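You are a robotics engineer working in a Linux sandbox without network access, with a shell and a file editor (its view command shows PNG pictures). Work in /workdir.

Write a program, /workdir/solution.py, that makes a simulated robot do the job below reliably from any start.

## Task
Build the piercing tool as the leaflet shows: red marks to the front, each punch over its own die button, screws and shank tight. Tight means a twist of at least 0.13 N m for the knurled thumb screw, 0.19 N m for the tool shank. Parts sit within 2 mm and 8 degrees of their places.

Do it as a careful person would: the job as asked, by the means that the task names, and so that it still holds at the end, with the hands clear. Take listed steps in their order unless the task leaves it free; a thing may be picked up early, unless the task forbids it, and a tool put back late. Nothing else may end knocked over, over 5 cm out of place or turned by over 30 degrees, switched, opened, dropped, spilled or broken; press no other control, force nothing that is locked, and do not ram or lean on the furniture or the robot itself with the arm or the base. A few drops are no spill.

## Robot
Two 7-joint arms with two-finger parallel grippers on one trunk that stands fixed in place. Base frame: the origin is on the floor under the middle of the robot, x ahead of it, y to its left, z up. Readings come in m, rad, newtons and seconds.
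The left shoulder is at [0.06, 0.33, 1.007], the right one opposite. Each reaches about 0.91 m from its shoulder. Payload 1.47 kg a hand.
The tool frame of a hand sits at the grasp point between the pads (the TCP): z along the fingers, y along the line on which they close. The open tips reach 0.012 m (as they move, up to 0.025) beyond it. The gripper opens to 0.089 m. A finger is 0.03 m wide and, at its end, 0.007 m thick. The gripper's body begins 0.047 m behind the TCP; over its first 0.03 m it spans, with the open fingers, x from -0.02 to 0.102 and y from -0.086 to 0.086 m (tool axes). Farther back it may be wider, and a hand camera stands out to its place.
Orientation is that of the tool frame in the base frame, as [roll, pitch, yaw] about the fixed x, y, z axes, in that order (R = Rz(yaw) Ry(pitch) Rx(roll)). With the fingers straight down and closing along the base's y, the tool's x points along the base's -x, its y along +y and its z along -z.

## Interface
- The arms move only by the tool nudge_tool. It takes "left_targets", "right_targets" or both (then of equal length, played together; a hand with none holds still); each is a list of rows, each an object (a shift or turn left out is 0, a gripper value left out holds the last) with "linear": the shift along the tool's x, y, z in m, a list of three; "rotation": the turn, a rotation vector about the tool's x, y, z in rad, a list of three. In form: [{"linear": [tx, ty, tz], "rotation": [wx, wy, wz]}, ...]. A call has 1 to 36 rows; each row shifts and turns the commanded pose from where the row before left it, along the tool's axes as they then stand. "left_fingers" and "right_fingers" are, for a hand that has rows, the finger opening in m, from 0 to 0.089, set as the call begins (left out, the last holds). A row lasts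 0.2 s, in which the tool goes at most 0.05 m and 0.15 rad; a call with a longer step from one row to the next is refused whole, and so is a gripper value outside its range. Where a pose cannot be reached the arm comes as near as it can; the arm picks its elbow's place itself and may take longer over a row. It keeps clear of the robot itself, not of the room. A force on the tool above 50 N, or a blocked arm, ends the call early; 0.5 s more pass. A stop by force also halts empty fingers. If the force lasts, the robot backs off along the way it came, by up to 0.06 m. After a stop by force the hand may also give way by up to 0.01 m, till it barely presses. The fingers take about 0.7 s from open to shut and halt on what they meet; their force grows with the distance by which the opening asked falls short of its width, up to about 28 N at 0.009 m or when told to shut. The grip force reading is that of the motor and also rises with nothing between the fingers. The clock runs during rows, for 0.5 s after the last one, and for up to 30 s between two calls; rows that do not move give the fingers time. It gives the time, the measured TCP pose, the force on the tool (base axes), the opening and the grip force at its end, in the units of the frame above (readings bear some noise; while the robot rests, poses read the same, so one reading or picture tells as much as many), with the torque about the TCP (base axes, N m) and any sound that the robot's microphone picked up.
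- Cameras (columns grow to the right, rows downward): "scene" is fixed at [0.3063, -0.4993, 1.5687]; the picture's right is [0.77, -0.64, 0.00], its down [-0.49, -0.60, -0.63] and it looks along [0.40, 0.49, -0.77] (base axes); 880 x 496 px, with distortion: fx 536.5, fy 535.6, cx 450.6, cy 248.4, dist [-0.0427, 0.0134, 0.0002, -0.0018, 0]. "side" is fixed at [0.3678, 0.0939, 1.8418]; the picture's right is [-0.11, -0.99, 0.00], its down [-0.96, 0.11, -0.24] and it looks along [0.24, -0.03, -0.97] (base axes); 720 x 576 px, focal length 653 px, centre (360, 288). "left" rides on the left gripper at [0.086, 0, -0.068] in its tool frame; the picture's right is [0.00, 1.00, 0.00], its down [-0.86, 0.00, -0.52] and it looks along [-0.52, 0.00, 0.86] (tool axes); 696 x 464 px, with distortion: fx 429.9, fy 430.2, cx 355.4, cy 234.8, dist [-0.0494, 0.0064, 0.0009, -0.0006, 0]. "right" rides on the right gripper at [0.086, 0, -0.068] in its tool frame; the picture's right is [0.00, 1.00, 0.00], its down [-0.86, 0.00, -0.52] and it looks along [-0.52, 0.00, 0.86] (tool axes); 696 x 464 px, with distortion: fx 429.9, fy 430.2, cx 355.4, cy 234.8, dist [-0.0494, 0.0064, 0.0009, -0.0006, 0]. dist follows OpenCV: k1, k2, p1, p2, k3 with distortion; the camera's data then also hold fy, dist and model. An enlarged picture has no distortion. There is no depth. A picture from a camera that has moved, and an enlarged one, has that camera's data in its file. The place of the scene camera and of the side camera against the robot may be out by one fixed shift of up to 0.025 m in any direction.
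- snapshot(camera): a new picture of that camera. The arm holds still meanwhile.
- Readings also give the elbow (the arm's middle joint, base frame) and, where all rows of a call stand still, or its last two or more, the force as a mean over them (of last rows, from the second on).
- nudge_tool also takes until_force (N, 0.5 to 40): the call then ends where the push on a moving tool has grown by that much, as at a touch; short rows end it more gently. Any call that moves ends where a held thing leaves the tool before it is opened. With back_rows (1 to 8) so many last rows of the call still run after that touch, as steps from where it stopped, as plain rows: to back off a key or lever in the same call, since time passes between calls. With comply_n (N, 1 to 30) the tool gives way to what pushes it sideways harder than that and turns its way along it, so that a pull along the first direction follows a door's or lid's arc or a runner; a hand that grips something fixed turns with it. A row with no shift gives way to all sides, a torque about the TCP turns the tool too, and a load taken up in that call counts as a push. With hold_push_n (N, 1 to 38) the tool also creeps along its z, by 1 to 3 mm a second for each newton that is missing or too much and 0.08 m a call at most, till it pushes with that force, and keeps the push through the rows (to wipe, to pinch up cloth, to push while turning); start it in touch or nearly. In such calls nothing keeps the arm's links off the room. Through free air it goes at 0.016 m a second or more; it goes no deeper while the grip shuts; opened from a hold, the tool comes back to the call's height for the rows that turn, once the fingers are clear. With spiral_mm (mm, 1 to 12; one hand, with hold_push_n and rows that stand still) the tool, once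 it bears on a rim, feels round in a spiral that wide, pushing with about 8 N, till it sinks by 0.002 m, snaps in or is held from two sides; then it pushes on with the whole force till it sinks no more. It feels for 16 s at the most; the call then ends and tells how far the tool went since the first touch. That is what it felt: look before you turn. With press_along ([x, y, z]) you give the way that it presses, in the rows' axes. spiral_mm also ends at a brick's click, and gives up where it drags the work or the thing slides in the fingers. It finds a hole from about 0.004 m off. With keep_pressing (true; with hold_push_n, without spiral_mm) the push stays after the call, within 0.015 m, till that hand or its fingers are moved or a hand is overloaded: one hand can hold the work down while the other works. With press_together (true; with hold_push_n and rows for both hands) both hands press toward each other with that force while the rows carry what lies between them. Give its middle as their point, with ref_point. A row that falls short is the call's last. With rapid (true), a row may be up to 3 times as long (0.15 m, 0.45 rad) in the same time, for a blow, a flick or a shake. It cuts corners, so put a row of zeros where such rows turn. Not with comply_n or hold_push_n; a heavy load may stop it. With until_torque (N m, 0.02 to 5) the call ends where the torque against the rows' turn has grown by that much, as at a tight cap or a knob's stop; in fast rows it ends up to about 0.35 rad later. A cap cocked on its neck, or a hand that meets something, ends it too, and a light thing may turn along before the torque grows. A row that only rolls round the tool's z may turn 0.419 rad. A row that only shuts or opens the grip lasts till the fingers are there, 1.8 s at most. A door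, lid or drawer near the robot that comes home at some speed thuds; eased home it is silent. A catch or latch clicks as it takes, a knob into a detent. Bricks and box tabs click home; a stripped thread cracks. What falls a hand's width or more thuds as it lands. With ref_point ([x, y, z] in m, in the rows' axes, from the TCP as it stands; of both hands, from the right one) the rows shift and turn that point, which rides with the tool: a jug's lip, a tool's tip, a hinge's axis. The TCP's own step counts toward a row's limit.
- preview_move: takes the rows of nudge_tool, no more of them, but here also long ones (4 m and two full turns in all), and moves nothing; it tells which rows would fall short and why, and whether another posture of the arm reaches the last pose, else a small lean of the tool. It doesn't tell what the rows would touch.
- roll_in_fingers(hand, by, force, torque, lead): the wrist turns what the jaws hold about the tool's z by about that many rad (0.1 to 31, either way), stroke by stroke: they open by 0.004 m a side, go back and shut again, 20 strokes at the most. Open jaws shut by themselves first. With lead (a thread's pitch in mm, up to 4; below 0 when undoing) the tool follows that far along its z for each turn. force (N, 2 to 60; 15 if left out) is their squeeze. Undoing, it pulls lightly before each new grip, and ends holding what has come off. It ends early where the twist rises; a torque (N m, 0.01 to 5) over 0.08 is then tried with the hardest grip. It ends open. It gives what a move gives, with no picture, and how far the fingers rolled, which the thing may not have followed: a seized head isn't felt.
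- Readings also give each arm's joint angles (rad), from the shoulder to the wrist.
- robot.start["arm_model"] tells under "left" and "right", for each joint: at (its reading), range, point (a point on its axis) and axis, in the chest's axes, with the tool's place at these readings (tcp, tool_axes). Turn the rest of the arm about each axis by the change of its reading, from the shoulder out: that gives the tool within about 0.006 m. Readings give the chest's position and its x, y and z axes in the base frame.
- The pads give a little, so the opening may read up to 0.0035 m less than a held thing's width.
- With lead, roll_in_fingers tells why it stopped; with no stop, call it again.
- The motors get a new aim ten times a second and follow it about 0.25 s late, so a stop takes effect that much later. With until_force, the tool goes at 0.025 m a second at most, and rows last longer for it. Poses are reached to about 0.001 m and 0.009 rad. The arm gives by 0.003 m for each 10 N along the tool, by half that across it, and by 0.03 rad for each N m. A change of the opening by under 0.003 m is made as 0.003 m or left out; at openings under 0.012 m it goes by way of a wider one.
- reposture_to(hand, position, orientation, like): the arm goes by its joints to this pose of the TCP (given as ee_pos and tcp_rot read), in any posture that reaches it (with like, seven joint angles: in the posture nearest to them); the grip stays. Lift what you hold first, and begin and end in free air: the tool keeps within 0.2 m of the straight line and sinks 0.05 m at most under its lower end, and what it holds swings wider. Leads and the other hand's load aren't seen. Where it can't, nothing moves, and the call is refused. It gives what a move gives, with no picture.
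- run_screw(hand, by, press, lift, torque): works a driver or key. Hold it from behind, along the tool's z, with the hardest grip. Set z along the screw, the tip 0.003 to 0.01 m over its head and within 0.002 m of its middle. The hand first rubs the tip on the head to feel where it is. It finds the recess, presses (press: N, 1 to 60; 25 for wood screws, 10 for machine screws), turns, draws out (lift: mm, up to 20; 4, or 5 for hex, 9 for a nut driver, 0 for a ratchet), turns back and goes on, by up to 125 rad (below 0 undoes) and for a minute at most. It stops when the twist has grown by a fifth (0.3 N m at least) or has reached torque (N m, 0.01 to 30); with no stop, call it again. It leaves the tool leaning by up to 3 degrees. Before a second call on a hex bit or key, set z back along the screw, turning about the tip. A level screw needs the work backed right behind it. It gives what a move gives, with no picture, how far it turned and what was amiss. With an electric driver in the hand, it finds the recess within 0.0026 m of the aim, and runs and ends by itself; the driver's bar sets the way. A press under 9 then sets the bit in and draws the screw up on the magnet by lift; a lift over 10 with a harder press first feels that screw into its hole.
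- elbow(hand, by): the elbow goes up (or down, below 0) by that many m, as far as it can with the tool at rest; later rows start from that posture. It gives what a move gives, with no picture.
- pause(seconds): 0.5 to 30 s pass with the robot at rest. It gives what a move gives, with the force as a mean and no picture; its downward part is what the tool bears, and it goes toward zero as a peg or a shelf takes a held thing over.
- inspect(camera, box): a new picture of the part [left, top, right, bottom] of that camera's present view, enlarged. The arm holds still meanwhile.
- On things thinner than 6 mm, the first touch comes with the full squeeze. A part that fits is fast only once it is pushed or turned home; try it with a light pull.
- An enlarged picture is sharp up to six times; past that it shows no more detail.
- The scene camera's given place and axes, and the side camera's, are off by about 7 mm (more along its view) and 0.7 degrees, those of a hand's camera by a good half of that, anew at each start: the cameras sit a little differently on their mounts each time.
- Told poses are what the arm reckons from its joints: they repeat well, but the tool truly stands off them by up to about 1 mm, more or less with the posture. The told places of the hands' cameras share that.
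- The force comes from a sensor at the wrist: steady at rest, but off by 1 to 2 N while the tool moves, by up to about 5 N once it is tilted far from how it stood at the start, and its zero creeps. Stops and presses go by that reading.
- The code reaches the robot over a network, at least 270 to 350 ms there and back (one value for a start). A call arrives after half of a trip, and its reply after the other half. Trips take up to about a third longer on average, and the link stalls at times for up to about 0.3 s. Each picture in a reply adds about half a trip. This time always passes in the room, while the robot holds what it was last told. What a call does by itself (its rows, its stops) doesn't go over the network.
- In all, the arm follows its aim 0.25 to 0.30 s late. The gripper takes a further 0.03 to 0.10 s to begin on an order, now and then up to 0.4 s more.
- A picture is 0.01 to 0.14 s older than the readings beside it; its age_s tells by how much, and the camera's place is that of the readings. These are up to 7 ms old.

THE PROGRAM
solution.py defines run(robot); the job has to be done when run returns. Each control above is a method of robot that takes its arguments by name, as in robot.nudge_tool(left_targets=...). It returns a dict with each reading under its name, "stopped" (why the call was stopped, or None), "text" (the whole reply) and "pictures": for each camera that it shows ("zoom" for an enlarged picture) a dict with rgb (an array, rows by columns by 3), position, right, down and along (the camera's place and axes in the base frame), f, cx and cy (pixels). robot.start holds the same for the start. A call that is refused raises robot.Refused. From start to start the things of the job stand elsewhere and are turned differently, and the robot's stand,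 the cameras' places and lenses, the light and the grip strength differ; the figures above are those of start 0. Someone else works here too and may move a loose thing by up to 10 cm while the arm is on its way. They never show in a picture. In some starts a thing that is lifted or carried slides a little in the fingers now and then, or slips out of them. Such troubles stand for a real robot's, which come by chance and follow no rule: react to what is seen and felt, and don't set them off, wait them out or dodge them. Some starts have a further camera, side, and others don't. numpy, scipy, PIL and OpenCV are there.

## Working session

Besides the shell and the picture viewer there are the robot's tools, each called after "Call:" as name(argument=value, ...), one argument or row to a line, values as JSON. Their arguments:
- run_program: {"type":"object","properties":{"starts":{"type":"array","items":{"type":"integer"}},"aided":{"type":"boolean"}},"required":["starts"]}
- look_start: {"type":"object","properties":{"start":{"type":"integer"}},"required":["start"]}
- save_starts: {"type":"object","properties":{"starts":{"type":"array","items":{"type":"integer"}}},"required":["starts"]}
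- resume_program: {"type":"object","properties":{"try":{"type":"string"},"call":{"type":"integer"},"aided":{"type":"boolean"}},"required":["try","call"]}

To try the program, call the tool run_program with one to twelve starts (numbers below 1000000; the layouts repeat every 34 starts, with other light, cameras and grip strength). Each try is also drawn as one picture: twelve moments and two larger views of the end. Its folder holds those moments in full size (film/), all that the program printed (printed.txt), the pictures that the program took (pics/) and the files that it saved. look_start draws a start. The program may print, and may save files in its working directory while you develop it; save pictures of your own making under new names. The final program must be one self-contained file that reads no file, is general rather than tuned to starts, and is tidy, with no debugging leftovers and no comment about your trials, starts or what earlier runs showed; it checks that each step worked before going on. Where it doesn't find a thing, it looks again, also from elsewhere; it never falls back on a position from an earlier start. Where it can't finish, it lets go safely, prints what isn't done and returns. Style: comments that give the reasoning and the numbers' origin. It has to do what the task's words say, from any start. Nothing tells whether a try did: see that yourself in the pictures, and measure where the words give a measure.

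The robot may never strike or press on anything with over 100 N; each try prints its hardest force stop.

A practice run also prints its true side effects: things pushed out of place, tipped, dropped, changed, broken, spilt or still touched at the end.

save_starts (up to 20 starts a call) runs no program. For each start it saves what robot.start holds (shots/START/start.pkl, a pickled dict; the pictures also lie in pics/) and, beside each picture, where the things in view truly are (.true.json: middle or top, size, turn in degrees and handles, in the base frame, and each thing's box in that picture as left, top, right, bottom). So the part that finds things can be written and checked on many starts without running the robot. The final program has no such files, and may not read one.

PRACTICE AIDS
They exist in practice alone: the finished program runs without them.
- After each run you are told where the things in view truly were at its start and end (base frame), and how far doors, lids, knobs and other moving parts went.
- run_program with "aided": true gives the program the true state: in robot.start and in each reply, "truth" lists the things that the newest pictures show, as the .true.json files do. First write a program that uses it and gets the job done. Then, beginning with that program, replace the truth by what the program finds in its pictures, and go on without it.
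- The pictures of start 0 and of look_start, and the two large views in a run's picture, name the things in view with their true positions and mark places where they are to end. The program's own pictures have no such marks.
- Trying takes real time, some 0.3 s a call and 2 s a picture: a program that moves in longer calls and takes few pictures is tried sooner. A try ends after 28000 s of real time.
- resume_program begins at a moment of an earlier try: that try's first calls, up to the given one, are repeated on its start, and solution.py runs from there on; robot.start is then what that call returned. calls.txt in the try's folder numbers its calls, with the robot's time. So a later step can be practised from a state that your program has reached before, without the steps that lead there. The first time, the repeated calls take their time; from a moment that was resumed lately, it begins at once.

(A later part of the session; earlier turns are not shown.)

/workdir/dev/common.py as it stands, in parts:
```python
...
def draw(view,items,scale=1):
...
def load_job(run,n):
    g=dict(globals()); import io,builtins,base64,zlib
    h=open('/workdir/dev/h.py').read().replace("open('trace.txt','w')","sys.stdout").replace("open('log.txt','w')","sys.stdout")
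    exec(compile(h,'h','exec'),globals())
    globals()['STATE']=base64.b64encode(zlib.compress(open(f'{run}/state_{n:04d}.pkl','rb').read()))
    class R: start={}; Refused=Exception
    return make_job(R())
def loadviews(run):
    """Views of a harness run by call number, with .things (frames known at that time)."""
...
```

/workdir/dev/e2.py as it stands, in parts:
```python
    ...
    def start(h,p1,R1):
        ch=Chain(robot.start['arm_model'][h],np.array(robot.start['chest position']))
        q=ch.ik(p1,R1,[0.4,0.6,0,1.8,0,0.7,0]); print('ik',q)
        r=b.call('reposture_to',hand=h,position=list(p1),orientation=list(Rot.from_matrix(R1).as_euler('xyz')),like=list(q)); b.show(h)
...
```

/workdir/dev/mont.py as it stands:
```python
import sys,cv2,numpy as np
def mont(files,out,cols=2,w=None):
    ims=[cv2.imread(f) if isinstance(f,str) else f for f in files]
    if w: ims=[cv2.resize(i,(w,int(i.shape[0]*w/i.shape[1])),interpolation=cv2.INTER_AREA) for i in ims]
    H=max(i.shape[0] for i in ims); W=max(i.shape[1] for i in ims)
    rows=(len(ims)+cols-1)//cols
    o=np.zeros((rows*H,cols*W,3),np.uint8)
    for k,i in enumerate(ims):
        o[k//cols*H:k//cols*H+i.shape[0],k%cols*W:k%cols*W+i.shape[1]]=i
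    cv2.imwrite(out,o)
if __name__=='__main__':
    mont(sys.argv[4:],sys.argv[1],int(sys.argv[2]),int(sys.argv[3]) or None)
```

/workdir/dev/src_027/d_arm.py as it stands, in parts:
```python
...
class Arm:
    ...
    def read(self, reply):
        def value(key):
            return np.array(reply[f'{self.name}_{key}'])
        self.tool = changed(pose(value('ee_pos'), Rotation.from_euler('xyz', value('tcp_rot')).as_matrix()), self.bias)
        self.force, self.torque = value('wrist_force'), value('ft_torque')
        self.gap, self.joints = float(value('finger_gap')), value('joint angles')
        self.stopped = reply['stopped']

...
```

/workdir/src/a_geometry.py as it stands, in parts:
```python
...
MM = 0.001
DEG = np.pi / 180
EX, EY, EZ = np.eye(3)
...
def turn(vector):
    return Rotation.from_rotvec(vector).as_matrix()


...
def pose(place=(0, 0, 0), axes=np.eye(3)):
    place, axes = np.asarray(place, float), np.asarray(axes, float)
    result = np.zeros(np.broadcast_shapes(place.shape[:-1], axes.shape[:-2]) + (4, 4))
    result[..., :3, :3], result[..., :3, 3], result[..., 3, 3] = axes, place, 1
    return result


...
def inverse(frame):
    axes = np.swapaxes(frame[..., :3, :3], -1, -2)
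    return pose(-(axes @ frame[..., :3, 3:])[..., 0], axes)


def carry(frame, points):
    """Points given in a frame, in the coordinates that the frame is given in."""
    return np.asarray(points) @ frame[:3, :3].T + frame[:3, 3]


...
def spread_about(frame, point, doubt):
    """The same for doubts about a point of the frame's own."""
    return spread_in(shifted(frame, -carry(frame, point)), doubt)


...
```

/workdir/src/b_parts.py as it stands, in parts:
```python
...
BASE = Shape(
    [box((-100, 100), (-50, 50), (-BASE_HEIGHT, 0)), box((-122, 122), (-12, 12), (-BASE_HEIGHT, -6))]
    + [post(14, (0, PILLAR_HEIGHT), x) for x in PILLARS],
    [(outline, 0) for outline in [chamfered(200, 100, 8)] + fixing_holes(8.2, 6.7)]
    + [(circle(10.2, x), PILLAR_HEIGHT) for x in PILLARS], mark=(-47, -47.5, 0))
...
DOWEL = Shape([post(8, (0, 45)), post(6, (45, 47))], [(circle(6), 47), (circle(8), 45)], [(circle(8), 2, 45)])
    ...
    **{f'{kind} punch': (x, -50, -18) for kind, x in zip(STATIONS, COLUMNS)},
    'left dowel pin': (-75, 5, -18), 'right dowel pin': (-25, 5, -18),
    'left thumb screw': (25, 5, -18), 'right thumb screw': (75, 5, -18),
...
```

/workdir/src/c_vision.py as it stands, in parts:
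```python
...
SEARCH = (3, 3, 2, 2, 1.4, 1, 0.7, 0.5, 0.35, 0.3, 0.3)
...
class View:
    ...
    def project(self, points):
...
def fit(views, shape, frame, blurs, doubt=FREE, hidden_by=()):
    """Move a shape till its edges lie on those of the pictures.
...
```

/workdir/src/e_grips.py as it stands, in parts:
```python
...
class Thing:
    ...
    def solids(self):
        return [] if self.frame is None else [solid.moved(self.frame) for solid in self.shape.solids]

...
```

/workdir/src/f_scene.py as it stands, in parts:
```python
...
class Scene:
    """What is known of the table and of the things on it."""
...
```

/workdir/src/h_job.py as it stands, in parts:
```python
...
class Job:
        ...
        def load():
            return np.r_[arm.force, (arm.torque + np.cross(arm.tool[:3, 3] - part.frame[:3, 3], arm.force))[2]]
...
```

```bash
cd /workdir && python3 dev/mont.py v/t.png 3 500 runs/028_start1/n0146_seen.jpg runs/028_start1/n0151_held.jpg runs/028_start1/n0156_held.jpg runs/028_start1/n0160_placed.jpg runs/028_start3/n0223_held.jpg runs/028_start3/n0227_placed.jpg; grep -n "leant\|blocked" runs/028_start*/trace.txt | cut -c1-40,41-260 | sed 's/F \[.*gap//' | head -30
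```

```text
runs/028_start1/trace.txt:53:78 179.6 nudge l 15 {'left_fingers': 0.089} [633.7 243.9 863.3] [-0.96  0.82  1.16  1.89 -0.45  0.76 -1.02]  0.0888 the left forearm leant on something, up to 37 N | stops so far: 1 | stoppe
runs/028_start1/trace.txt:54:79 180.7 nudge l 1 {'left_fingers': 0.089} [633.7 244.2 863.3] [-0.96  0.82  1.16  1.89 -0.45  0.76 -1.02]  0.0888 the left forearm leant on something, up to 8 N | stops so far: 1
runs/028_start1/trace.txt:55:80 182.6 nudge l 5 {} [634.  244.9 893. ] [-0.99  0.78  1.21  1.87 -0.41  0.82 -1.02]  0.0888 the left forearm leant on something, up to 15 N | stops so far: 1
runs/028_start1/trace.txt:60:92 214.7 nudge l 8 {} [ 420.1  380.6 1040. ] [-1.59  0.67  2.04  1.99  2.4  -1.29 -2.52]  0.0888 the left forearm leant on something, up to 6 N | stops so far: 1
runs/028_start1/trace.txt:124:188 419.2 nudge l 13 {} [ 448.4  345.3 1031.6] [-1.31  0.84  2.01  1.99  2.18 -1.38 -2.32]  0.0888 the left forearm leant on something, up to 42 N | stops so far: 2 | stopped in row 13 (
runs/028_start1/trace.txt:125:189 424.9 repos l 0 {} [ 419.7  380.6 1039.7] [-0.16 -0.61  0.    2.46  0.05  1.03 -0.18]  0.0888 the left forearm leant on something, up to 13 N | stops so far: 2
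runs/028_start1/trace.txt:144:230 532.5 nudge l 15 {} [ 419.5  378.7 1040.4] [-1.58  0.68  2.04  1.99  2.39 -1.3  -2.51]  0.0888 the left forearm leant on something, up to 16 N | stops so far: 2
runs/028_start1/trace.txt:145:231 538.6 repos l 0 {} [ 419.9  379.7 1039.6] [-0.17 -0.61  0.01  2.45  0.05  1.03 -0.18]  0.0888 the left forearm leant on something, up to 18 N | stops so far: 2
runs/028_start1/trace.txt:152:248 579.9 nudge l 15 {} [ 419.5  376.2 1041.7] [-1.56  0.7   2.05  2.    2.36 -1.32 -2.49]  0.0888 the left forearm leant on something, up to 29 N | stops so far: 2
runs/028_start1/trace.txt:153:249 582.0 repos l 0 {} [ 422.5  380.2 1041.4] [-1.59  0.64  2.03  1.98  2.41 -1.28 -2.53]  0.0888 the left forearm leant on something, up to 55 N | hardest press of base, trunk or arm so fa
runs/028_start1/trace.txt:170:285 678.0 nudge l 15 {} [ 422.9  371.4 1036.5] [-1.58  0.65  2.04  2.    2.4  -1.26 -2.49]  0.0888 the left forearm leant on something, up to 23 N | hardest press of base, trunk or arm so f
runs/028_start3/trace.txt:60:90 212.4 nudge l 10 {'left_fingers': 0.089} [484.4 389.4 888.8] [ 0.9  -0.44 -1.28  2.62  0.98  0.45 -2.03]  0.0888 the left forearm leant on something, up to 22 N | stops so far: 1 | sto
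runs/028_start3/trace.txt:173:239 514.9 nudge l 10 {'left_fingers': 0.089} [680.2 139.3 860.2] [-0.85  1.08  1.16  1.92 -0.25  0.29 -1.12]  0.0888 the left forearm leant on something, up to 39 N | hardest press of base,
runs/028_start3/trace.txt:174:240 516.2 nudge l 2 {} [679.2 139.8 855.7] [-0.85  1.08  1.16  1.92 -0.25  0.29 -1.12]  0.0888 the left forearm leant on something, up to 43 N | hardest press of base, trunk or arm so fa
runs/028_start3/trace.txt:175:242 520.9 nudge l 16 {'left_fingers': 0.089} [644.5  42.6 849.5] [ 0.63  1.07  0.33  1.12  1.76 -1.11 -1.19]  0.0888 the left forearm leant on something, up to 43 N | hardest press of ba
runs/028_start3/trace.txt:181:257 554.1 nudge l 13 {} [ 447.5  345.8 1033. ] [-1.36  0.76  1.99  1.98  2.25 -1.32 -2.38]  0.0888 the left forearm leant on something, up to 37 N | hardest press of base, trunk or arm s
runs/028_start3/trace.txt:182:258 556.8 repos l 0 {} [ 479.8  347.5 1033.5] [-1.44  0.73  2.05  2.08  2.1  -1.16 -2.23]  0.0888 the left forearm leant on something, up to 46 N | hardest press of base, trunk or arm so
runs/028_start3/trace.txt:186:269 581.6 nudge l 13 {} [ 438.   356.9 1035.8] [-1.44  0.72  2.01  1.98  2.31 -1.3  -2.43]  0.0888 the left forearm leant on something, up to 20 N | hardest press of base, trunk or arm s
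runs/028_start3/trace.txt:725:958 2048.2 nudge l 16 {} [ 419.3  379.4 1040.9] [-1.57  0.68  2.04  1.98  2.39 -1.31 -2.51]  0.0888 the left forearm leant on something, up to 15 N | hardest press of base, trunk or arm 
runs/028_start3/trace.txt:726:959 2052.8 repos l 0 {} [ 419.7  379.8 1039.9] [-0.17 -0.6   0.    2.45  0.05  1.04 -0.18]  0.0888 the left forearm leant on something, up to 12 N | hardest press of base, trunk or arm s
runs/028_start3/trace.txt:861:1120 2397.0 nudge l 16 {} [ 434.3  346.9 1027.4] [-1.41  0.77  2.05  2.06  2.23 -1.32 -2.27]  0.0888 the left forearm leant on something, up to 20 N | hardest press of base, trunk or arm
runs/028_start3/trace.txt:862:1121 2401.6 repos l 0 {} [ 419.6  380.6 1039.8] [-0.16 -0.61  0.    2.46  0.05  1.03 -0.18]  0.0888 the left forearm leant on something, up to 12 N | hardest press of base, trunk or arm 
runs/028_start3/trace.txt:1000:1287 2723.5 nudge l 16 {} [ 430.   359.2 1032. ] [-1.48  0.73  2.05  2.03  2.29 -1.3  -2.36]  0.0884 the left forearm leant on something, up to 22 N | hardest press of base, trunk or ar
runs/028_start3/trace.txt:1001:1288 2728.6 repos l 0 {} [ 419.8  379.7 1040. ] [-0.18 -0.61  0.01  2.46  0.06  1.03 -0.19]  0.0884 the left forearm leant on something, up to 12 N | hardest press of base, trunk or arm
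runs/028_start3/trace.txt:1094:1410 2982.8 nudge l 17 {} [616.5 155.7 933.7] [-1.06  0.75  1.37  2.08 -0.46  0.51 -0.63]  0.0208 the left forearm leant on something, up to 75 N | hardest press of base, trunk or arm s
```

View /workdir/v/t.png

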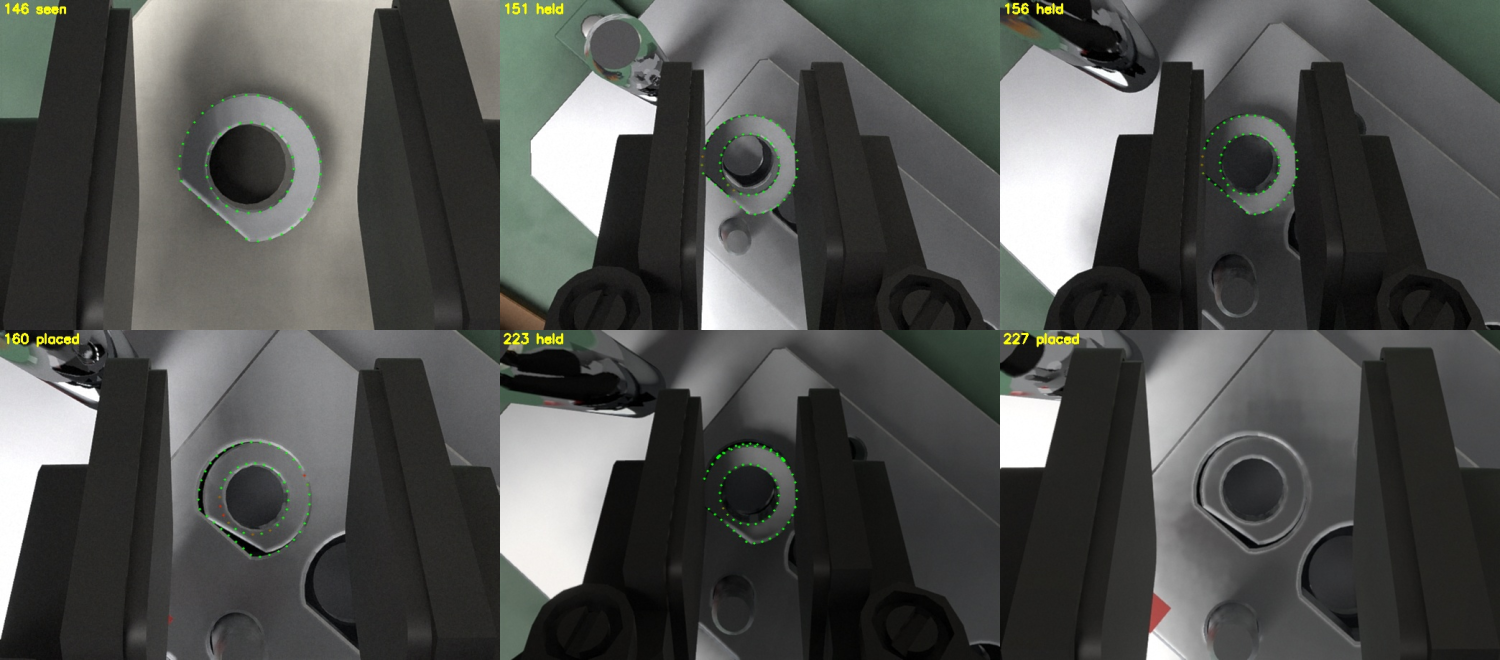

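```bash
cd /workdir && python3 - <<'E'
import re
L=open('runs/028_start3/log.txt').read().split('\n')
for l in L:
    if ' strokes ' in l: print('\n',l[:100])
    m=re.match(r'(\d+) stroke \d+ turned (\S+) twist (\S+) \[.*?\] \[\s*\S+\s+\S+\s+(\S+)\s*\] (.*)',l)
    if m: print('%s:%.2f%s'%(m[2],float(m[3]),'' if m[5]=='None' else '!'),end=' ')
E
echo; grep -E "^(60[1-7]|61[0-3]|130[0-4]|164[0-9]) " runs/028_start3/trace.txt | sed 's/hardest.*//' | cut -c1-200; python3 - <<'E'
import pickle,glob
for s in range(0,17):
    try: d=pickle.load(open(f'/workdir/shots/{s}/start.pkl','rb'))
    except Exception as e: print(s,e); continue
    if s==0: print([k for k in d]); print(d['arm_model']['left'])
E
```

```text
 477 strokes 12.472133851659652 left 70.0 14.999999999999995 [-1.09 -2.98 71.02]
70:0.01 70:0.01 70:-0.01 70:0.01 70:0.00 70:-0.00 70:-0.01 70:0.01 70:0.00 70:0.01 70:-0.01 70:-0.01 70:0.01 70:-0.02 70:-0.01 70:-0.00 70:-0.02 70:-0.03 70:-0.01 70:-0.00 70:-0.01 70:0.01 70:-0.02 70:-0.03 70:0.00 70:0.06 70:0.11 15:0.09 15:0.09 15:-0.03 70:0.14 15:0.06 70:0.13 15:0.07 69:0.12 15:0.06 70:0.11 15:0.11 15:0.06 70:0.12 15:0.11 15:0.10 15:0.11 15:0.11 15:0.06 70:0.11 
 738 strokes 12.472133851659652 left 70.0 14.999999999999995 [-1.09 -2.98 71.02]
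70:0.10 15:0.14 15:0.13 14:0.14 15:0.14 15:0.13 15:0.19 
 802 strokes 7.016167875707243 left 119.99999999999999 29.999999999999996 [ 2.2  -6.05 69.14]
120:-0.01 120:-0.02 120:0.01 120:-0.00 120:0.01 120:0.00 120:0.04 120:-0.03 120:-0.01 120:-0.03 120:0.02 120:0.02 120:0.03 120:-0.00 120:-0.00 120:0.05 120:0.04 120:0.00 120:0.13 15:0.10 15:0.07 120:0.02 120:0.16 15:0.06 120:0.12 15:0.08 15:0.06 
 961 strokes 7.016167875707243 left 119.99999999999999 29.999999999999996 [ 2.2  -6.05 69.14]
119:0.12 15:0.06 120:0.19 15:0.07 120:0.16 15:0.04 120:0.13 15:0.04 120:0.17 15:-0.02 120:0.07 120:0.14 15:-0.06 120:0.09 15:0.04 120:0.14 15:0.03 120:0.17 15:-0.02 120:0.12 15:0.03 120:0.14 15:0.07 120:0.10 15:0.03 120:0.04 120:0.15 
 1123 strokes 7.016167875707243 left 119.99999999999999 29.999999999999996 [ 2.2  -6.05 69.14]
120:0.14 15:0.08 15:0.04 120:0.17 15:0.08 120:0.18 15:0.09 15:0.04 120:0.19 15:0.05 120:0.16 15:0.13 15:0.02 119:0.21 15:0.09 15:0.07 120:0.21 15:0.10 15:0.10 15:0.04 120:0.09 15:0.01 120:0.18 15:0.12 15:0.05 120:0.19 15:0.12 
 1290 strokes 7.016167875707243 left 119.99999999999999 29.999999999999996 [ 2.2  -6.05 69.14]
120:0.18 15:0.16 
 1535 strokes 5.699607173743567 left 130.0 25.0 [ 6.76 -8.06 40.9 ]
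130:-0.02 130:-0.02 130:-0.01 130:-0.02 130:0.00 130:0.01 130:0.04 130:-0.01 130:0.02 130:-0.02 130:-0.00 130:0.12 15:0.19 15:0.17 15:0.21 15:0.20 15:0.20 14:0.20 15:0.22 14:0.20 15:0.23 
601 1325.7 nudge l 1 {'left_fingers': 0.0} [727.7  61.9 829.5] [ 0.37  0.83  0.02  1.31 -0.04  0.74  0.06] F [-0.2  0.1 -0.1] T [ 0.1  -0.13  0.05] gap 0.02 
602 1329.4 nudge l 12 {'until_torque': 0.28} [730.2  64.  829.2] [ 0.12  1.05  0.39  0.92 -0.11  1.12 -1.22] F [-1.4  0.2 -0.1] T [ 0.06 -0.13  0.08] gap 0.02 
603 1330.6 nudge l 1 {'left_fingers': 0.028} [730.4  63.7 828.6] [ 0.12  1.06  0.4   0.92 -0.11  1.13 -1.22] F [-0.5 -0.6  0.1] T [ 0.06 -0.11  0.02] gap 0.0284 
604 1334.1 nudge l 12 {} [727.1  61.4 828.8] [ 0.36  0.83  0.03  1.31 -0.04  0.74  0.07] F [-0.2 -0.8 -0.2] T [ 0.06 -0.08  0.03] gap 0.0284 
605 1336.2 nudge l 1 {'left_fingers': 0.0} [727.1  61.9 828.8] [ 0.36  0.83  0.03  1.31 -0.04  0.74  0.07] F [-0.1  1.1 -0.2] T [ 0.06 -0.09  0.01] gap 0.02 
606 1340.3 nudge l 12 {'until_torque': 0.28} [730.2  62.8 830.1] [ 0.12  1.06  0.4   0.91 -0.11  1.13 -1.22] F [-1.4 -0.7  0. ] T [ 0.04 -0.16  0.13] gap 0.02 
607 1341.6 nudge l 1 {'left_fingers': 0.028} [730.3  63.1 830.2] [ 0.12  1.06  0.4   0.9  -0.11  1.14 -1.23] F [-0.4 -0.6  0. ] T [ 0.06 -0.1   0.02] gap 0.0288 
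610 1347.3 nudge l 1 {} [727.6  61.7 828.6] [ 0.36  0.83  0.03  1.31 -0.05  0.74  0.07] F [-0.4 -0.9 -0.2] T [ 0.1  -0.11  0.05] gap 0.0288 
611 1348.6 nudge l 1 {'left_fingers': 0.0} [727.5  61.9 828.4] [ 0.36  0.83  0.04  1.31 -0.04  0.74  0.06] F [-0.4 -0.4  0. ] T [ 0.02 -0.06  0.01] gap 0.0196 
612 1351.1 nudge l 8 {} [727.9  62.3 828.6] [ 0.28  0.84  0.13  1.3  -0.05  0.75 -0.23] F [-0.9 -0.7 -0.2] T [ 0.1  -0.05  0.13] gap 0.02 
613 1352.4 nudge l 1 {'left_fingers': 0.028} [728.   62.3 828.7] [ 0.28  0.84  0.13  1.3  -0.05  0.75 -0.23] F [-0.4 -0.8 -0.2] T [ 0.08 -0.09  0.04] gap 0.0284 
1300 2756.3 nudge l 18 {} [687.   -3.8 826.3] [ 0.69  0.79 -0.15  1.43 -0.52  0.67  1.31] F [-0.4  0.1 -0.1] T [-0.02 -0.1   0.01] gap 0.0284 
1302 2758.0 nudge l 1 {} [686.9  -4.  826.4] [ 0.69  0.79 -0.15  1.43 -0.52  0.67  1.31] F [-0.5  0.1  0. ] T [-0.03 -0.1   0.  ] gap 0.0284 
1303 2759.2 nudge l 1 {'left_fingers': 0.0} [686.7  -3.2 826.1] [ 0.69  0.79 -0.15  1.44 -0.52  0.67  1.31] F [-2.   2.2  0.4] T [ 0.06 -0.11  0.02] gap 0.0196 
1304 2761.7 nudge l 8 {} [686.4  -2.2 826. ] [ 0.6   0.73 -0.09  1.56 -0.56  0.48  1.09] F [0.  0.7 2.1] T [-0.02 -0.14  0.17] gap 0.02 
1640 3465.5 nudge l 1 {} [703.5  22.8 886.1] [-2.   -1.23  1.89  1.07  0.77  1.2   0.92] F [-0.6  0.3  0.1] T [-0.05 -0.11 -0.01] gap 0.0332 
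1641 3467.0 nudge l 1 {'left_fingers': 0.0} [703.8  23.8 886.1] [-2.   -1.23  1.89  1.07  0.77  1.2   0.92] F [0.2 0.2 0. ] T [-0.03 -0.11 -0.03] gap 0.0248 
1642 3469.5 nudge l 8 {} [703.   25.9 886. ] [-1.92 -1.16  1.92  1.28  0.82  1.01  0.61] F [2.2 1.  0.1] T [-0.03 -0.15  0.18] gap 0.0248 
1643 3470.8 nudge l 1 {'left_fingers': 0.033} [702.8  25.8 885.9] [-1.92 -1.16  1.92  1.27  0.81  1.02  0.6 ] F [-0.5  0.3 -0.1] T [-0.03 -0.1  -0.01] gap 0.0332 
1644 3472.6 nudge l 5 {} [703.3  23.7 885.7] [-2.   -1.23  1.88  1.07  0.78  1.2   0.93] F [-0.7  0.4  0. ] T [-0.05 -0.12 -0.03] gap 0.0332 
1646 3474.3 nudge l 1 {} [703.8  23.2 885.4] [-2.   -1.23  1.88  1.06  0.78  1.2   0.93] F [-0.4  0.3 -0.1] T [-0.03 -0.1   0.  ] gap 0.0332 
1647 3475.6 nudge l 1 {'left_fingers': 0.0} [703.4  23.4 886.1] [-2.   -1.23  1.88  1.07  0.78  1.2   0.93] F [-1.6  1.1  0.2] T [-0.05 -0.14 -0.03] gap 0.0248 
1648 3478.1 nudge l 8 {} [702.8  26.1 886.1] [-1.92 -1.16  1.92  1.28  0.82  1.01  0.6 ] F [0.2 0.9 0.2] T [-0.07 -0.11  0.23] gap 0.0248 
1649 3479.3 nudge l 1 {'left_fingers': 0.033} [702.6  25.1 886.2] [-1.92 -1.16  1.92  1.28  0.83  1.01  0.59] F [-0.5  0.3 -0.1] T [-0.04 -0.11  0.  ] gap 0.0332 
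['stopped', 'text', 'time', 'left_ee_pos', 'left_tcp_rot', 'left_wrist_force', 'left_ft_torque', 'left_finger_gap', 'left_finger_force', 'left_joint angles', 'left_elbow', 'right_ee_pos', 'right_tcp_rot', 'right_wrist_force', 'right_ft_torque', 'right_finger_gap', 'right_finger_force', 'right_joint angles', 'right_elbow', 'chest position', 'chest axes', 'pictures', 'arm_model']
{'at': [0.93305, -0.37245, -0.27943, 1.94046, -0.10053, 1.5584, -2.4672], 'range': [[-3.05433, 3.05433], [-2.02458, 2.05949], [-3.05433, 3.05433], [-0.05236, 3.15905], [-3.05433, 3.05433], [-1.65806, 3.10669], [-3.05433, 3.05433]], 'point': [[0.06, 0.33, 0.0], [0.06, 0.33, 0.0], [-0.0035, 0.4157, 0.2729], [0.0361, 0.3865, 0.2913], [0.3094, 0.1786, 0.3648], [0.3094, 0.1786, 0.3648], [0.369, 0.1311, 0.268]], 'axis': [[0.0, 0.0, -1.0], [0.8034, 0.5954, 0.0], [0.2167, -0.2923, -0.9314], [0.6193, 0.7787, -0.1004], [-0.782, 0.6233, 0.0105], [0.6233, 0.782, -0.0001], [-0.0015, 0.0013, 1.0]], 'slides': [False, False, False, False, False, False, False], 'tcp': [0.3692, 0.1309, 0.1182], 'tool_axes': [[-1.0, -0.0015, -0.0015], [-0.0014, 1.0, -0.0013], [0.0015, -0.0013, -1.0]]}
```

```bash
cd /workdir && python3 dev/mont.py v/t.png 2 760 shots/1/pics/*scene.png runs/028_start1/film/06_231s.png start0/pics/000_side.png runs/028_start1/film/08_363s.png; ls shots/1/pics shots/3/pics
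```

```text
shots/1/pics:
000_left.json
000_left.png
000_left.true.json
000_right.json
000_right.png
000_right.true.json
000_scene.json
000_scene.png
000_scene.true.json
000_side.json
000_side.png
000_side.true.json

shots/3/pics:
000_left.json
000_left.png
000_left.true.json
000_right.json
000_right.png
000_right.true.json
000_scene.json
000_scene.png
000_scene.true.json
000_side.json
000_side.png
000_side.true.json
```

View /workdir/v/t.png

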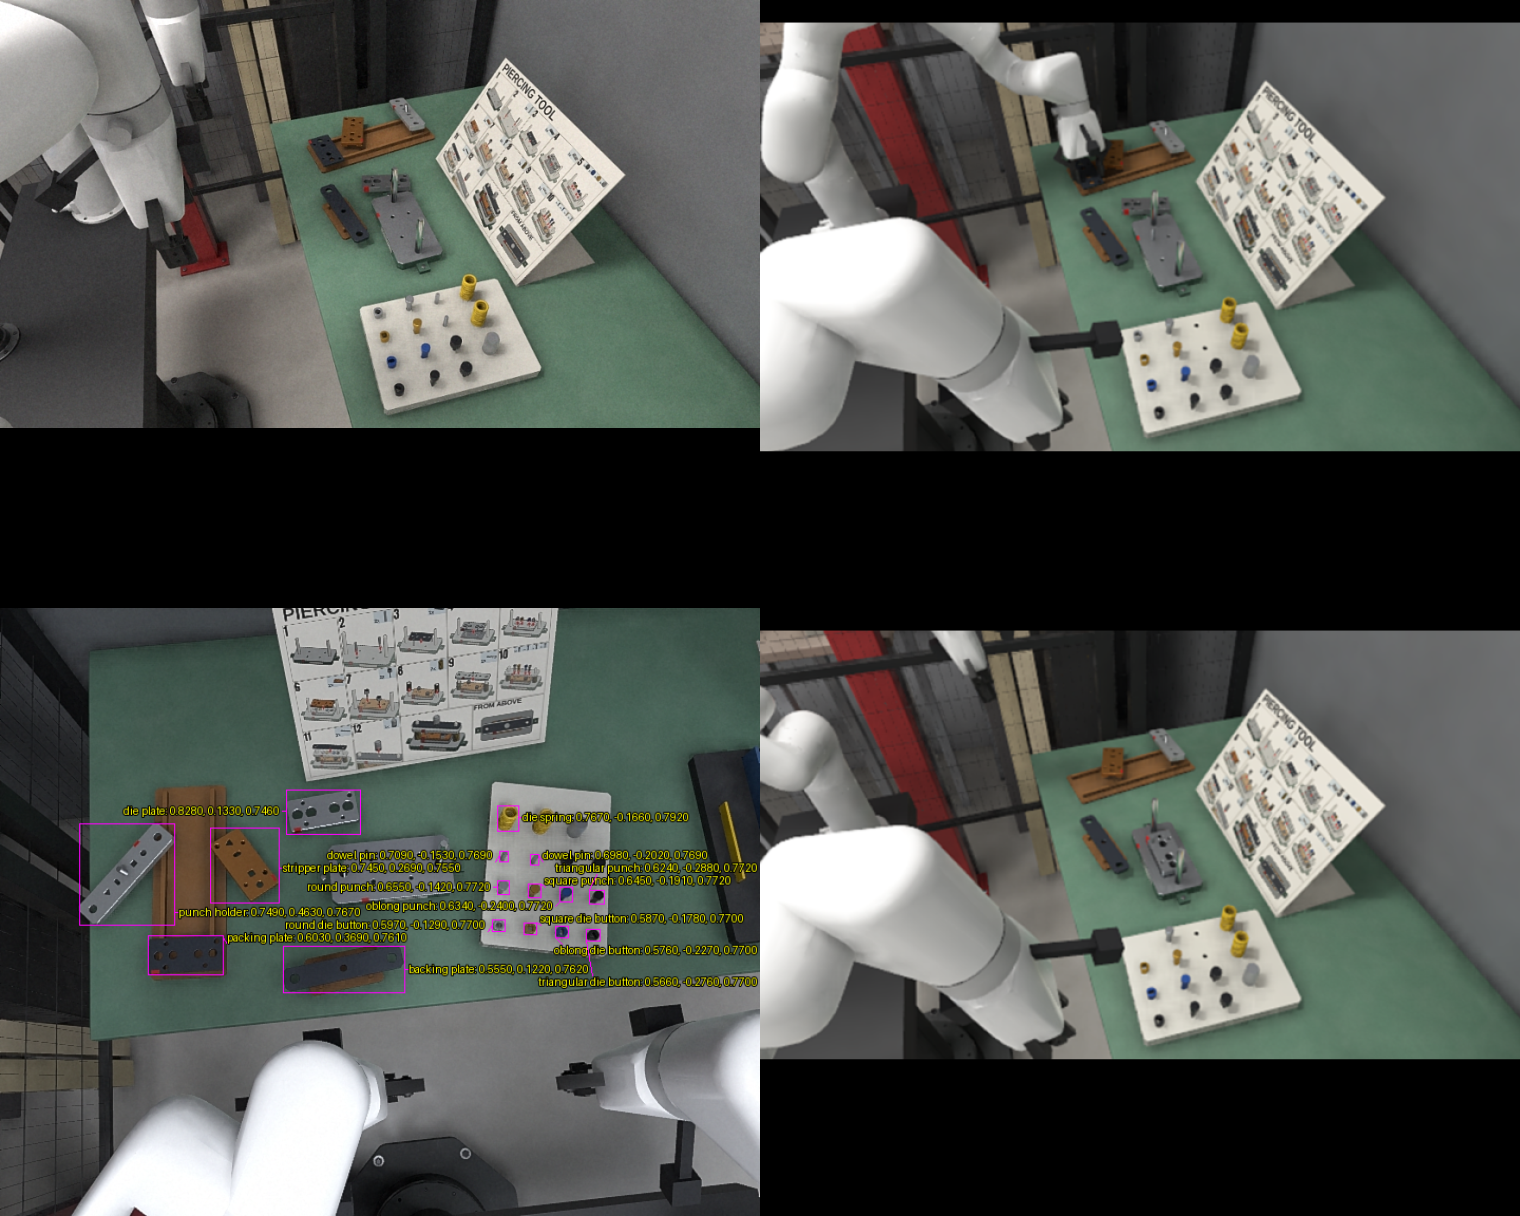

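```bash
cd /workdir && cat > dev/m23.py <<'E'
exec(open('/workdir/dev/common.py').read())
import re
job=load_job('runs/028_start1',33)
def elbow(arm,q):
    turns=turn(arm.pivot_axes*(q-arm.model_joints)[:,None]); links=pose(arm.pivots-(turns@arm.pivots[...,None])[...,0],turns)
    for n in range(1,7): links[n]=links[n-1]@links[n]
    return (links[:,:3,:3]@arm.pivots[...,None])[...,0]+links[:,:3,3]
for run in sys.argv[1:]:
    ys={'l':[],'r':[]}
    for l in open(run+'/trace.txt'):
        m=re.match(r'(\d+) \S+ \S+ (\w) .*?\} \[(.*?)\] \[(.*?)\]',l)
        q=np.array(m[4].split(),float); arm=job.left if m[2]=='l' else job.right
        p=elbow(arm,q); ys[m[2]].append((p[3,1],int(m[1])))
        if 'leant' in l and ('blocked' in l): print(m[1],'elbow',p[3],'wrist',p[4])
    for k,v in ys.items(): v=np.array(v); print(run,k,np.percentile(v[:,0],[0,5,25,50,75,95,100]))
E
python3 dev/m23.py runs/028_start1 runs/028_start3; grep -E "^(14[5-9]|15[0-9]|16[0-2]) " runs/028_start3/trace.txt | sed 's/hardest.*|//' | cut -c1-260
```

```text
78 elbow [0.23 0.49 1.19] wrist [0.53 0.36 1.07]
188 elbow [0.16 0.51 1.22] wrist [0.42 0.29 1.28]
249 elbow [0.1  0.49 1.26] wrist [0.42 0.33 1.3 ]
285 elbow [0.11 0.49 1.25] wrist [0.41 0.32 1.29]
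runs/028_start1 l [0.1  0.17 0.23 0.29 0.33 0.49 0.51]
runs/028_start1 r [-0.34 -0.34 -0.32 -0.29 -0.22 -0.21 -0.2 ]
90 elbow [0.03 0.45 1.28] wrist [0.32 0.46 1.07]
257 elbow [0.15 0.5  1.23] wrist [0.42 0.29 1.28]
258 elbow [0.13 0.5  1.24] wrist [0.4  0.28 1.27]
269 elbow [0.13 0.5  1.24] wrist [0.42 0.31 1.29]
1120 elbow [0.14 0.51 1.23] wrist [0.4  0.28 1.28]
1287 elbow [0.12 0.5  1.24] wrist [0.41 0.3  1.29]
1410 elbow [0.21 0.49 1.21] wrist [0.49 0.31 1.1 ]
runs/028_start3 l [0.03 0.1  0.19 0.24 0.29 0.39 0.51]
runs/028_start3 r [-0.47 -0.35 -0.29 -0.24 -0.2  -0.11 -0.1 ]
145 327.3 nudge l 6 {} [711.4  35.9 830.7] [0.14 0.96 0.33 1.09 0.07 1.   1.86] F [-0.2  0.2 -5. ] T [ 0.01 -0.04  0.04] gap 0.056 stops so far: 1
146 328.6 nudge l 2 {} [711.5  35.8 824.4] [0.14 0.97 0.34 1.09 0.07 0.99 1.84] F [-0.2  0.4 -5.1] T [-0.03 -0.03  0.03] gap 0.056 stops so far: 1
147 330.1 nudge l 3 {} [710.8  36.4 823.4] [0.14 0.97 0.33 1.11 0.07 0.98 1.85] F [-0.4  0.2 -5. ] T [ 0.02 -0.05  0.05] gap 0.056 stops so far: 1
148 331.7 nudge l 3 {} [711.8  35.8 824.2] [0.14 0.98 0.33 1.09 0.07 1.   1.84] F [-0.4  0.2 -4.9] T [ 0.02 -0.07  0.04] gap 0.056 stops so far: 1
149 333.2 nudge l 3 {} [711.4  35.4 823.8] [0.14 0.97 0.33 1.09 0.07 0.99 1.84] F [-0.2  0.2 -4.9] T [ 0.02 -0.04  0.04] gap 0.056 stops so far: 1
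150 334.7 nudge l 3 {} [711.4  36.1 824. ] [0.14 0.97 0.33 1.1  0.08 0.99 1.85] F [-0.3  0.4 -5. ] T [-0.02 -0.05  0.05] gap 0.056 stops so far: 1
152 338.4 nudge l 2 {} [711.4  36.6 824.4] [0.14 0.97 0.33 1.09 0.08 0.99 1.84] F [-0.3  0.1 -5.1] T [ 0.03 -0.05  0.04] gap 0.056 stops so far: 1
153 340.0 nudge l 3 {} [711.2  36.8 823.6] [0.14 0.97 0.33 1.09 0.08 0.99 1.84] F [-0.2  0.  -5. ] T [ 0.04 -0.04  0.04] gap 0.056 stops so far: 1
154 342.5 nudge l 3 {} [712.9  36.1 825.4] [0.13 0.98 0.36 1.08 0.05 1.   1.86] F [-0.1  0.2 -5. ] T [ 0.   -0.02  0.03] gap 0.056 stops so far: 1
155 343.9 nudge l 3 {} [712.1  35.7 824.8] [0.13 0.98 0.36 1.09 0.05 0.99 1.86] F [-0.2  0.1 -5. ] T [ 0.02 -0.04  0.04] gap 0.056 stops so far: 1
156 345.4 nudge l 3 {} [712.   36.6 823.7] [0.13 0.98 0.36 1.1  0.05 0.99 1.85] F [-0.3  0.1 -5.2] T [-0.01 -0.05  0.04] gap 0.056 stops so far: 1
157 348.1 nudge l 13 {'until_force': 12} [711.9  34.4 817. ] [0.13 0.98 0.35 1.1  0.06 0.97 1.85] F [ 0.3 -2.4 -1.9] T [-0.04  0.01  0.02] gap 0.056 stops so far: 1 | stopped in row 9 (left hand): the force on the tool changed by as much as was asked; the comm
158 349.4 nudge l 2 {} [710.5  34.7 819.9] [0.13 0.98 0.35 1.1  0.06 0.98 1.85] F [ 0.4 -3.6 -6. ] T [-0.13 -0.04 -0.01] gap 0.056 stops so far: 1
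159 350.6 nudge l 2 {} [710.1  35.5 823.1] [0.12 0.97 0.36 1.11 0.07 0.98 1.84] F [ 0.5 -5.3 -6.6] T [-0.26 -0.05 -0.03] gap 0.056 stops so far: 1
160 352.1 nudge l 3 {} [712.5  39.  827.2] [0.12 0.97 0.35 1.1  0.07 0.99 1.85] F [-0.4 -2.2 -3.3] T [-0.23 -0.06 -0.01] gap 0.056 stops so far: 1
161 353.7 nudge l 3 {} [712.5  37.7 823.1] [0.13 0.98 0.35 1.09 0.06 0.99 1.85] F [ 0.1 -0.7 -5.5] T [-0.02 -0.05  0.05] gap 0.056 stops so far: 1
162 355.2 nudge l 3 {} [712.3  36.7 824.1] [0.14 0.98 0.34 1.09 0.06 0.99 1.85] F [-0.2  0.2 -5.1] T [ 0.01 -0.04  0.04] gap 0.056 stops so far: 1
```

```bash
cd /workdir && cat > dev/m24.py <<'E'
exec(open('/workdir/dev/common.py').read())
V=loadviews(sys.argv[1]); ims=[]
for n in map(int,sys.argv[2:]):
    v=V[n]; T=v.things; sc=Scene()
    for k,f in T.items(): sc.things[k].frame=f
    b=fit([v],BASE,T['base'],SEARCH[3:]+(0.2,),(1.5*MM,1.5*MM,0.7*MM,1e-4,1e-4,0.3*DEG),sc.solids(sc.base))
    for name in ('left dowel pin','right dowel pin'):
        f=b.frame@sc.things[name].seat; top=carry(f,EZ*0.047); px=v.project(top)
        g=fit([v],DOWEL,f,SEARCH[2:]+(0.2,),spread_about(f,EZ*0.006,(0.1*MM,)*3+(3*DEG,3*DEG,1e-4)),[s for s in sc.solids(sc.things[name]) if s.frame[2,3]<0.79])
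        print(n,name,(carry(inverse(f)@g.frame,EZ*0.047)*1e3)[:2],round(g.support,2),round(b.support,2))
        im=draw(v,[(DOWEL,f)],3); x,y=(px*3).astype(int); im=cv2.copyMakeBorder(im,300,300,300,300,0)
        c=im[max(0,y+180):y+420,max(0,x+180):x+420].copy()
        if c.shape[:2]!=(240,240): c=np.zeros((240,240,3),np.uint8)
        cv2.putText(c,f'{n} {name[0]}',(3,15),0,0.6,(0,255,255),2); ims.append(c)
while len(ims)%6: ims.append(ims[0]*0)
cv2.imwrite('v/t.png',np.vstack([np.hstack(ims[i:i+6]) for i in range(0,len(ims),6)]))
E
python3 dev/m24.py runs/028_start3 73 114 119 134 144 151 189 202 209
```

```text
73 left dowel pin [0. 0.] 0.0 0.81
73 right dowel pin [-0.388  0.22 ] 0.67 0.81
114 left dowel pin [ 0.005 -0.121] 0.61 0.46
114 right dowel pin [0.661 0.22 ] 0.19 0.46
119 left dowel pin [0.028 0.271] 0.29 0.43
119 right dowel pin [-0.169  1.731] 0.27 0.43
134 left dowel pin [ 0.448 -0.392] 0.57 0.75
134 right dowel pin [-0.296  1.222] 0.25 0.75
144 left dowel pin [ 0.446 -0.519] 0.69 0.52
144 right dowel pin [ 0.116 -0.786] 0.12 0.52
151 left dowel pin [0.178 1.867] 0.29 0.47
151 right dowel pin [ 0.2   -0.432] 0.3 0.47
189 left dowel pin [0.133 1.111] 0.35 0.49
189 right dowel pin [ 0.07  -0.152] 0.33 0.49
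202 left dowel pin [-0.318  1.531] 0.32 0.87
202 right dowel pin [-1.463  1.003] 0.37 0.87
209 left dowel pin [0.646 1.319] 0.48 0.83
209 right dowel pin [ 0.207 -0.559] 0.42 0.83
```

View /workdir/v/t.png

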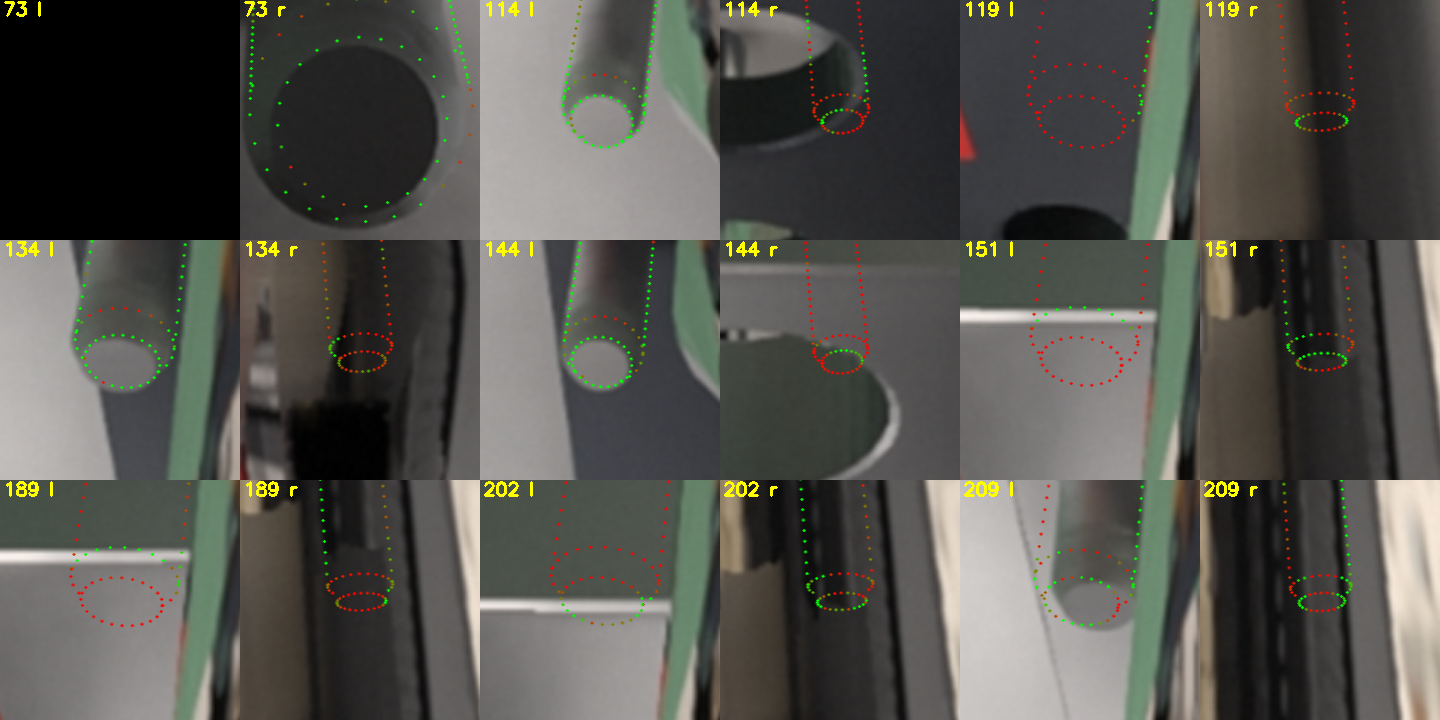

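```bash
cd /workdir && ls runs/028_start3/pics | sed -n '1,12p'; ls runs/028_start3/pics | grep -c true; grep -E "^(114|119|125|144|151|167|184|189|202|209) " runs/028_start3/log.txt | grep -E "guide|held|placed" | cut -c1-120; python3 -c "
import json;d=json.load(open('shots/3/pics/000_scene.true.json'));print(d if isinstance(d,dict) and len(str(d))<600 else str(d)[:700])"; python3 dev/mont.py v/t.png 3 560 runs/028_start3/n0144_guide.jpg runs/028_start3/n0151_held.jpg runs/028_start3/n0151_guide.jpg runs/028_start3/n0202_held.jpg runs/028_start3/n0209_placed.jpg runs/028_start1/n0132_guide.jpg
```

```text
000_left.json
000_left.png
000_right.json
000_right.png
000_scene.json
000_scene.png
000_side.json
000_side.png
005_left.json
005_left.png
008_left.json
008_left.png
0
114 held [ 0.03 -0.11 -0.28] [ 0.07 -0.01 -0.01] 0.75
114 guide [ 1.18  0.86 -0.06] [0.   0.   0.05] 0.81
119 held [-0.06  0.01 -0.05] [-0.    0.01 -0.01] 0.72
119 guide [0.06 0.83 0.09] [ 0.  0. -0.] 0.68
125 held [-0.07 -0.02  0.15] [-0.04  0.43  0.01] 0.71
125 guide [ 0.8   0.83 -0.06] [ 0.   -0.    0.01] 0.79
144 held [ 0.34 -0.12 -0.18] [ 0.07 -0.06  0.15] 0.73
144 guide [0.42 0.66 0.2 ] [ 0.    0.   -0.01] 0.79
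151 held [-0.15  0.08 -0.19] [-0.01  0.43  0.11] 0.66
151 guide [0.   1.01 0.  ] [0.   0.   0.01] 0.87
167 held [-0.16  0.08  0.02] [0.02 5.1  0.03] 0.73
184 held [ 0.03 -0.15  0.06] [-0.18 -0.04  0.3 ] 0.77
184 guide [ 0.09  0.83 -0.07] [ 0.    0.   -0.02] 0.78
189 held [-0.04  0.02 -0.11] [-0.01  0.44  0.15] 0.64
189 guide [0.   0.92 0.08] [0.   0.   0.01] 0.86
202 held [-0.87  0.17  0.42] [0.02 3.01 0.02] 0.7
202 guide [ 0.    0.97 -0.06] [0.   0.   0.02] 0.87
209 placed [0.21 0.61 0.78] [-0.04  0.05 -0.43] 0.65 [np.float64(0.39), np.float64(0.16), np.float64(0.12), np.float64(0
{'time_s': 0.0, 'things': [{'name': 'packing plate', 'centre': [0.551, 0.335, 0.761], 'size': [0.116, 0.056, 0.006], 'yaw': -86.0, 'tilt': 0, 'foot_top_z': [0.758, 0.764], 'box': [373, 171, 406, 203]}, {'name': 'die plate', 'centre': [0.637, 0.34, 0.764], 'size': [0.116, 0.056, 0.013], 'yaw': -86.0, 'tilt': 0, 'foot_top_z': [0.758, 0.771], 'box': [410, 164, 444, 199]}, {'name': 'stripper plate', 'centre': [0.784, 0.365, 0.764], 'size': [0.116, 0.056, 0.012], 'yaw': 118.0, 'tilt': 0, 'foot_top_z': [0.758, 0.77], 'box': [464, 155, 513, 187]}, {'name': 'punch holder', 'centre': [0.771, 0.212, 0.757], 'size': [0.19, 0.046, 0.034], 'yaw': 15.0, 'tilt': 0, 'foot_top_z': [0.74, 0.774], 'box': [452,
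```

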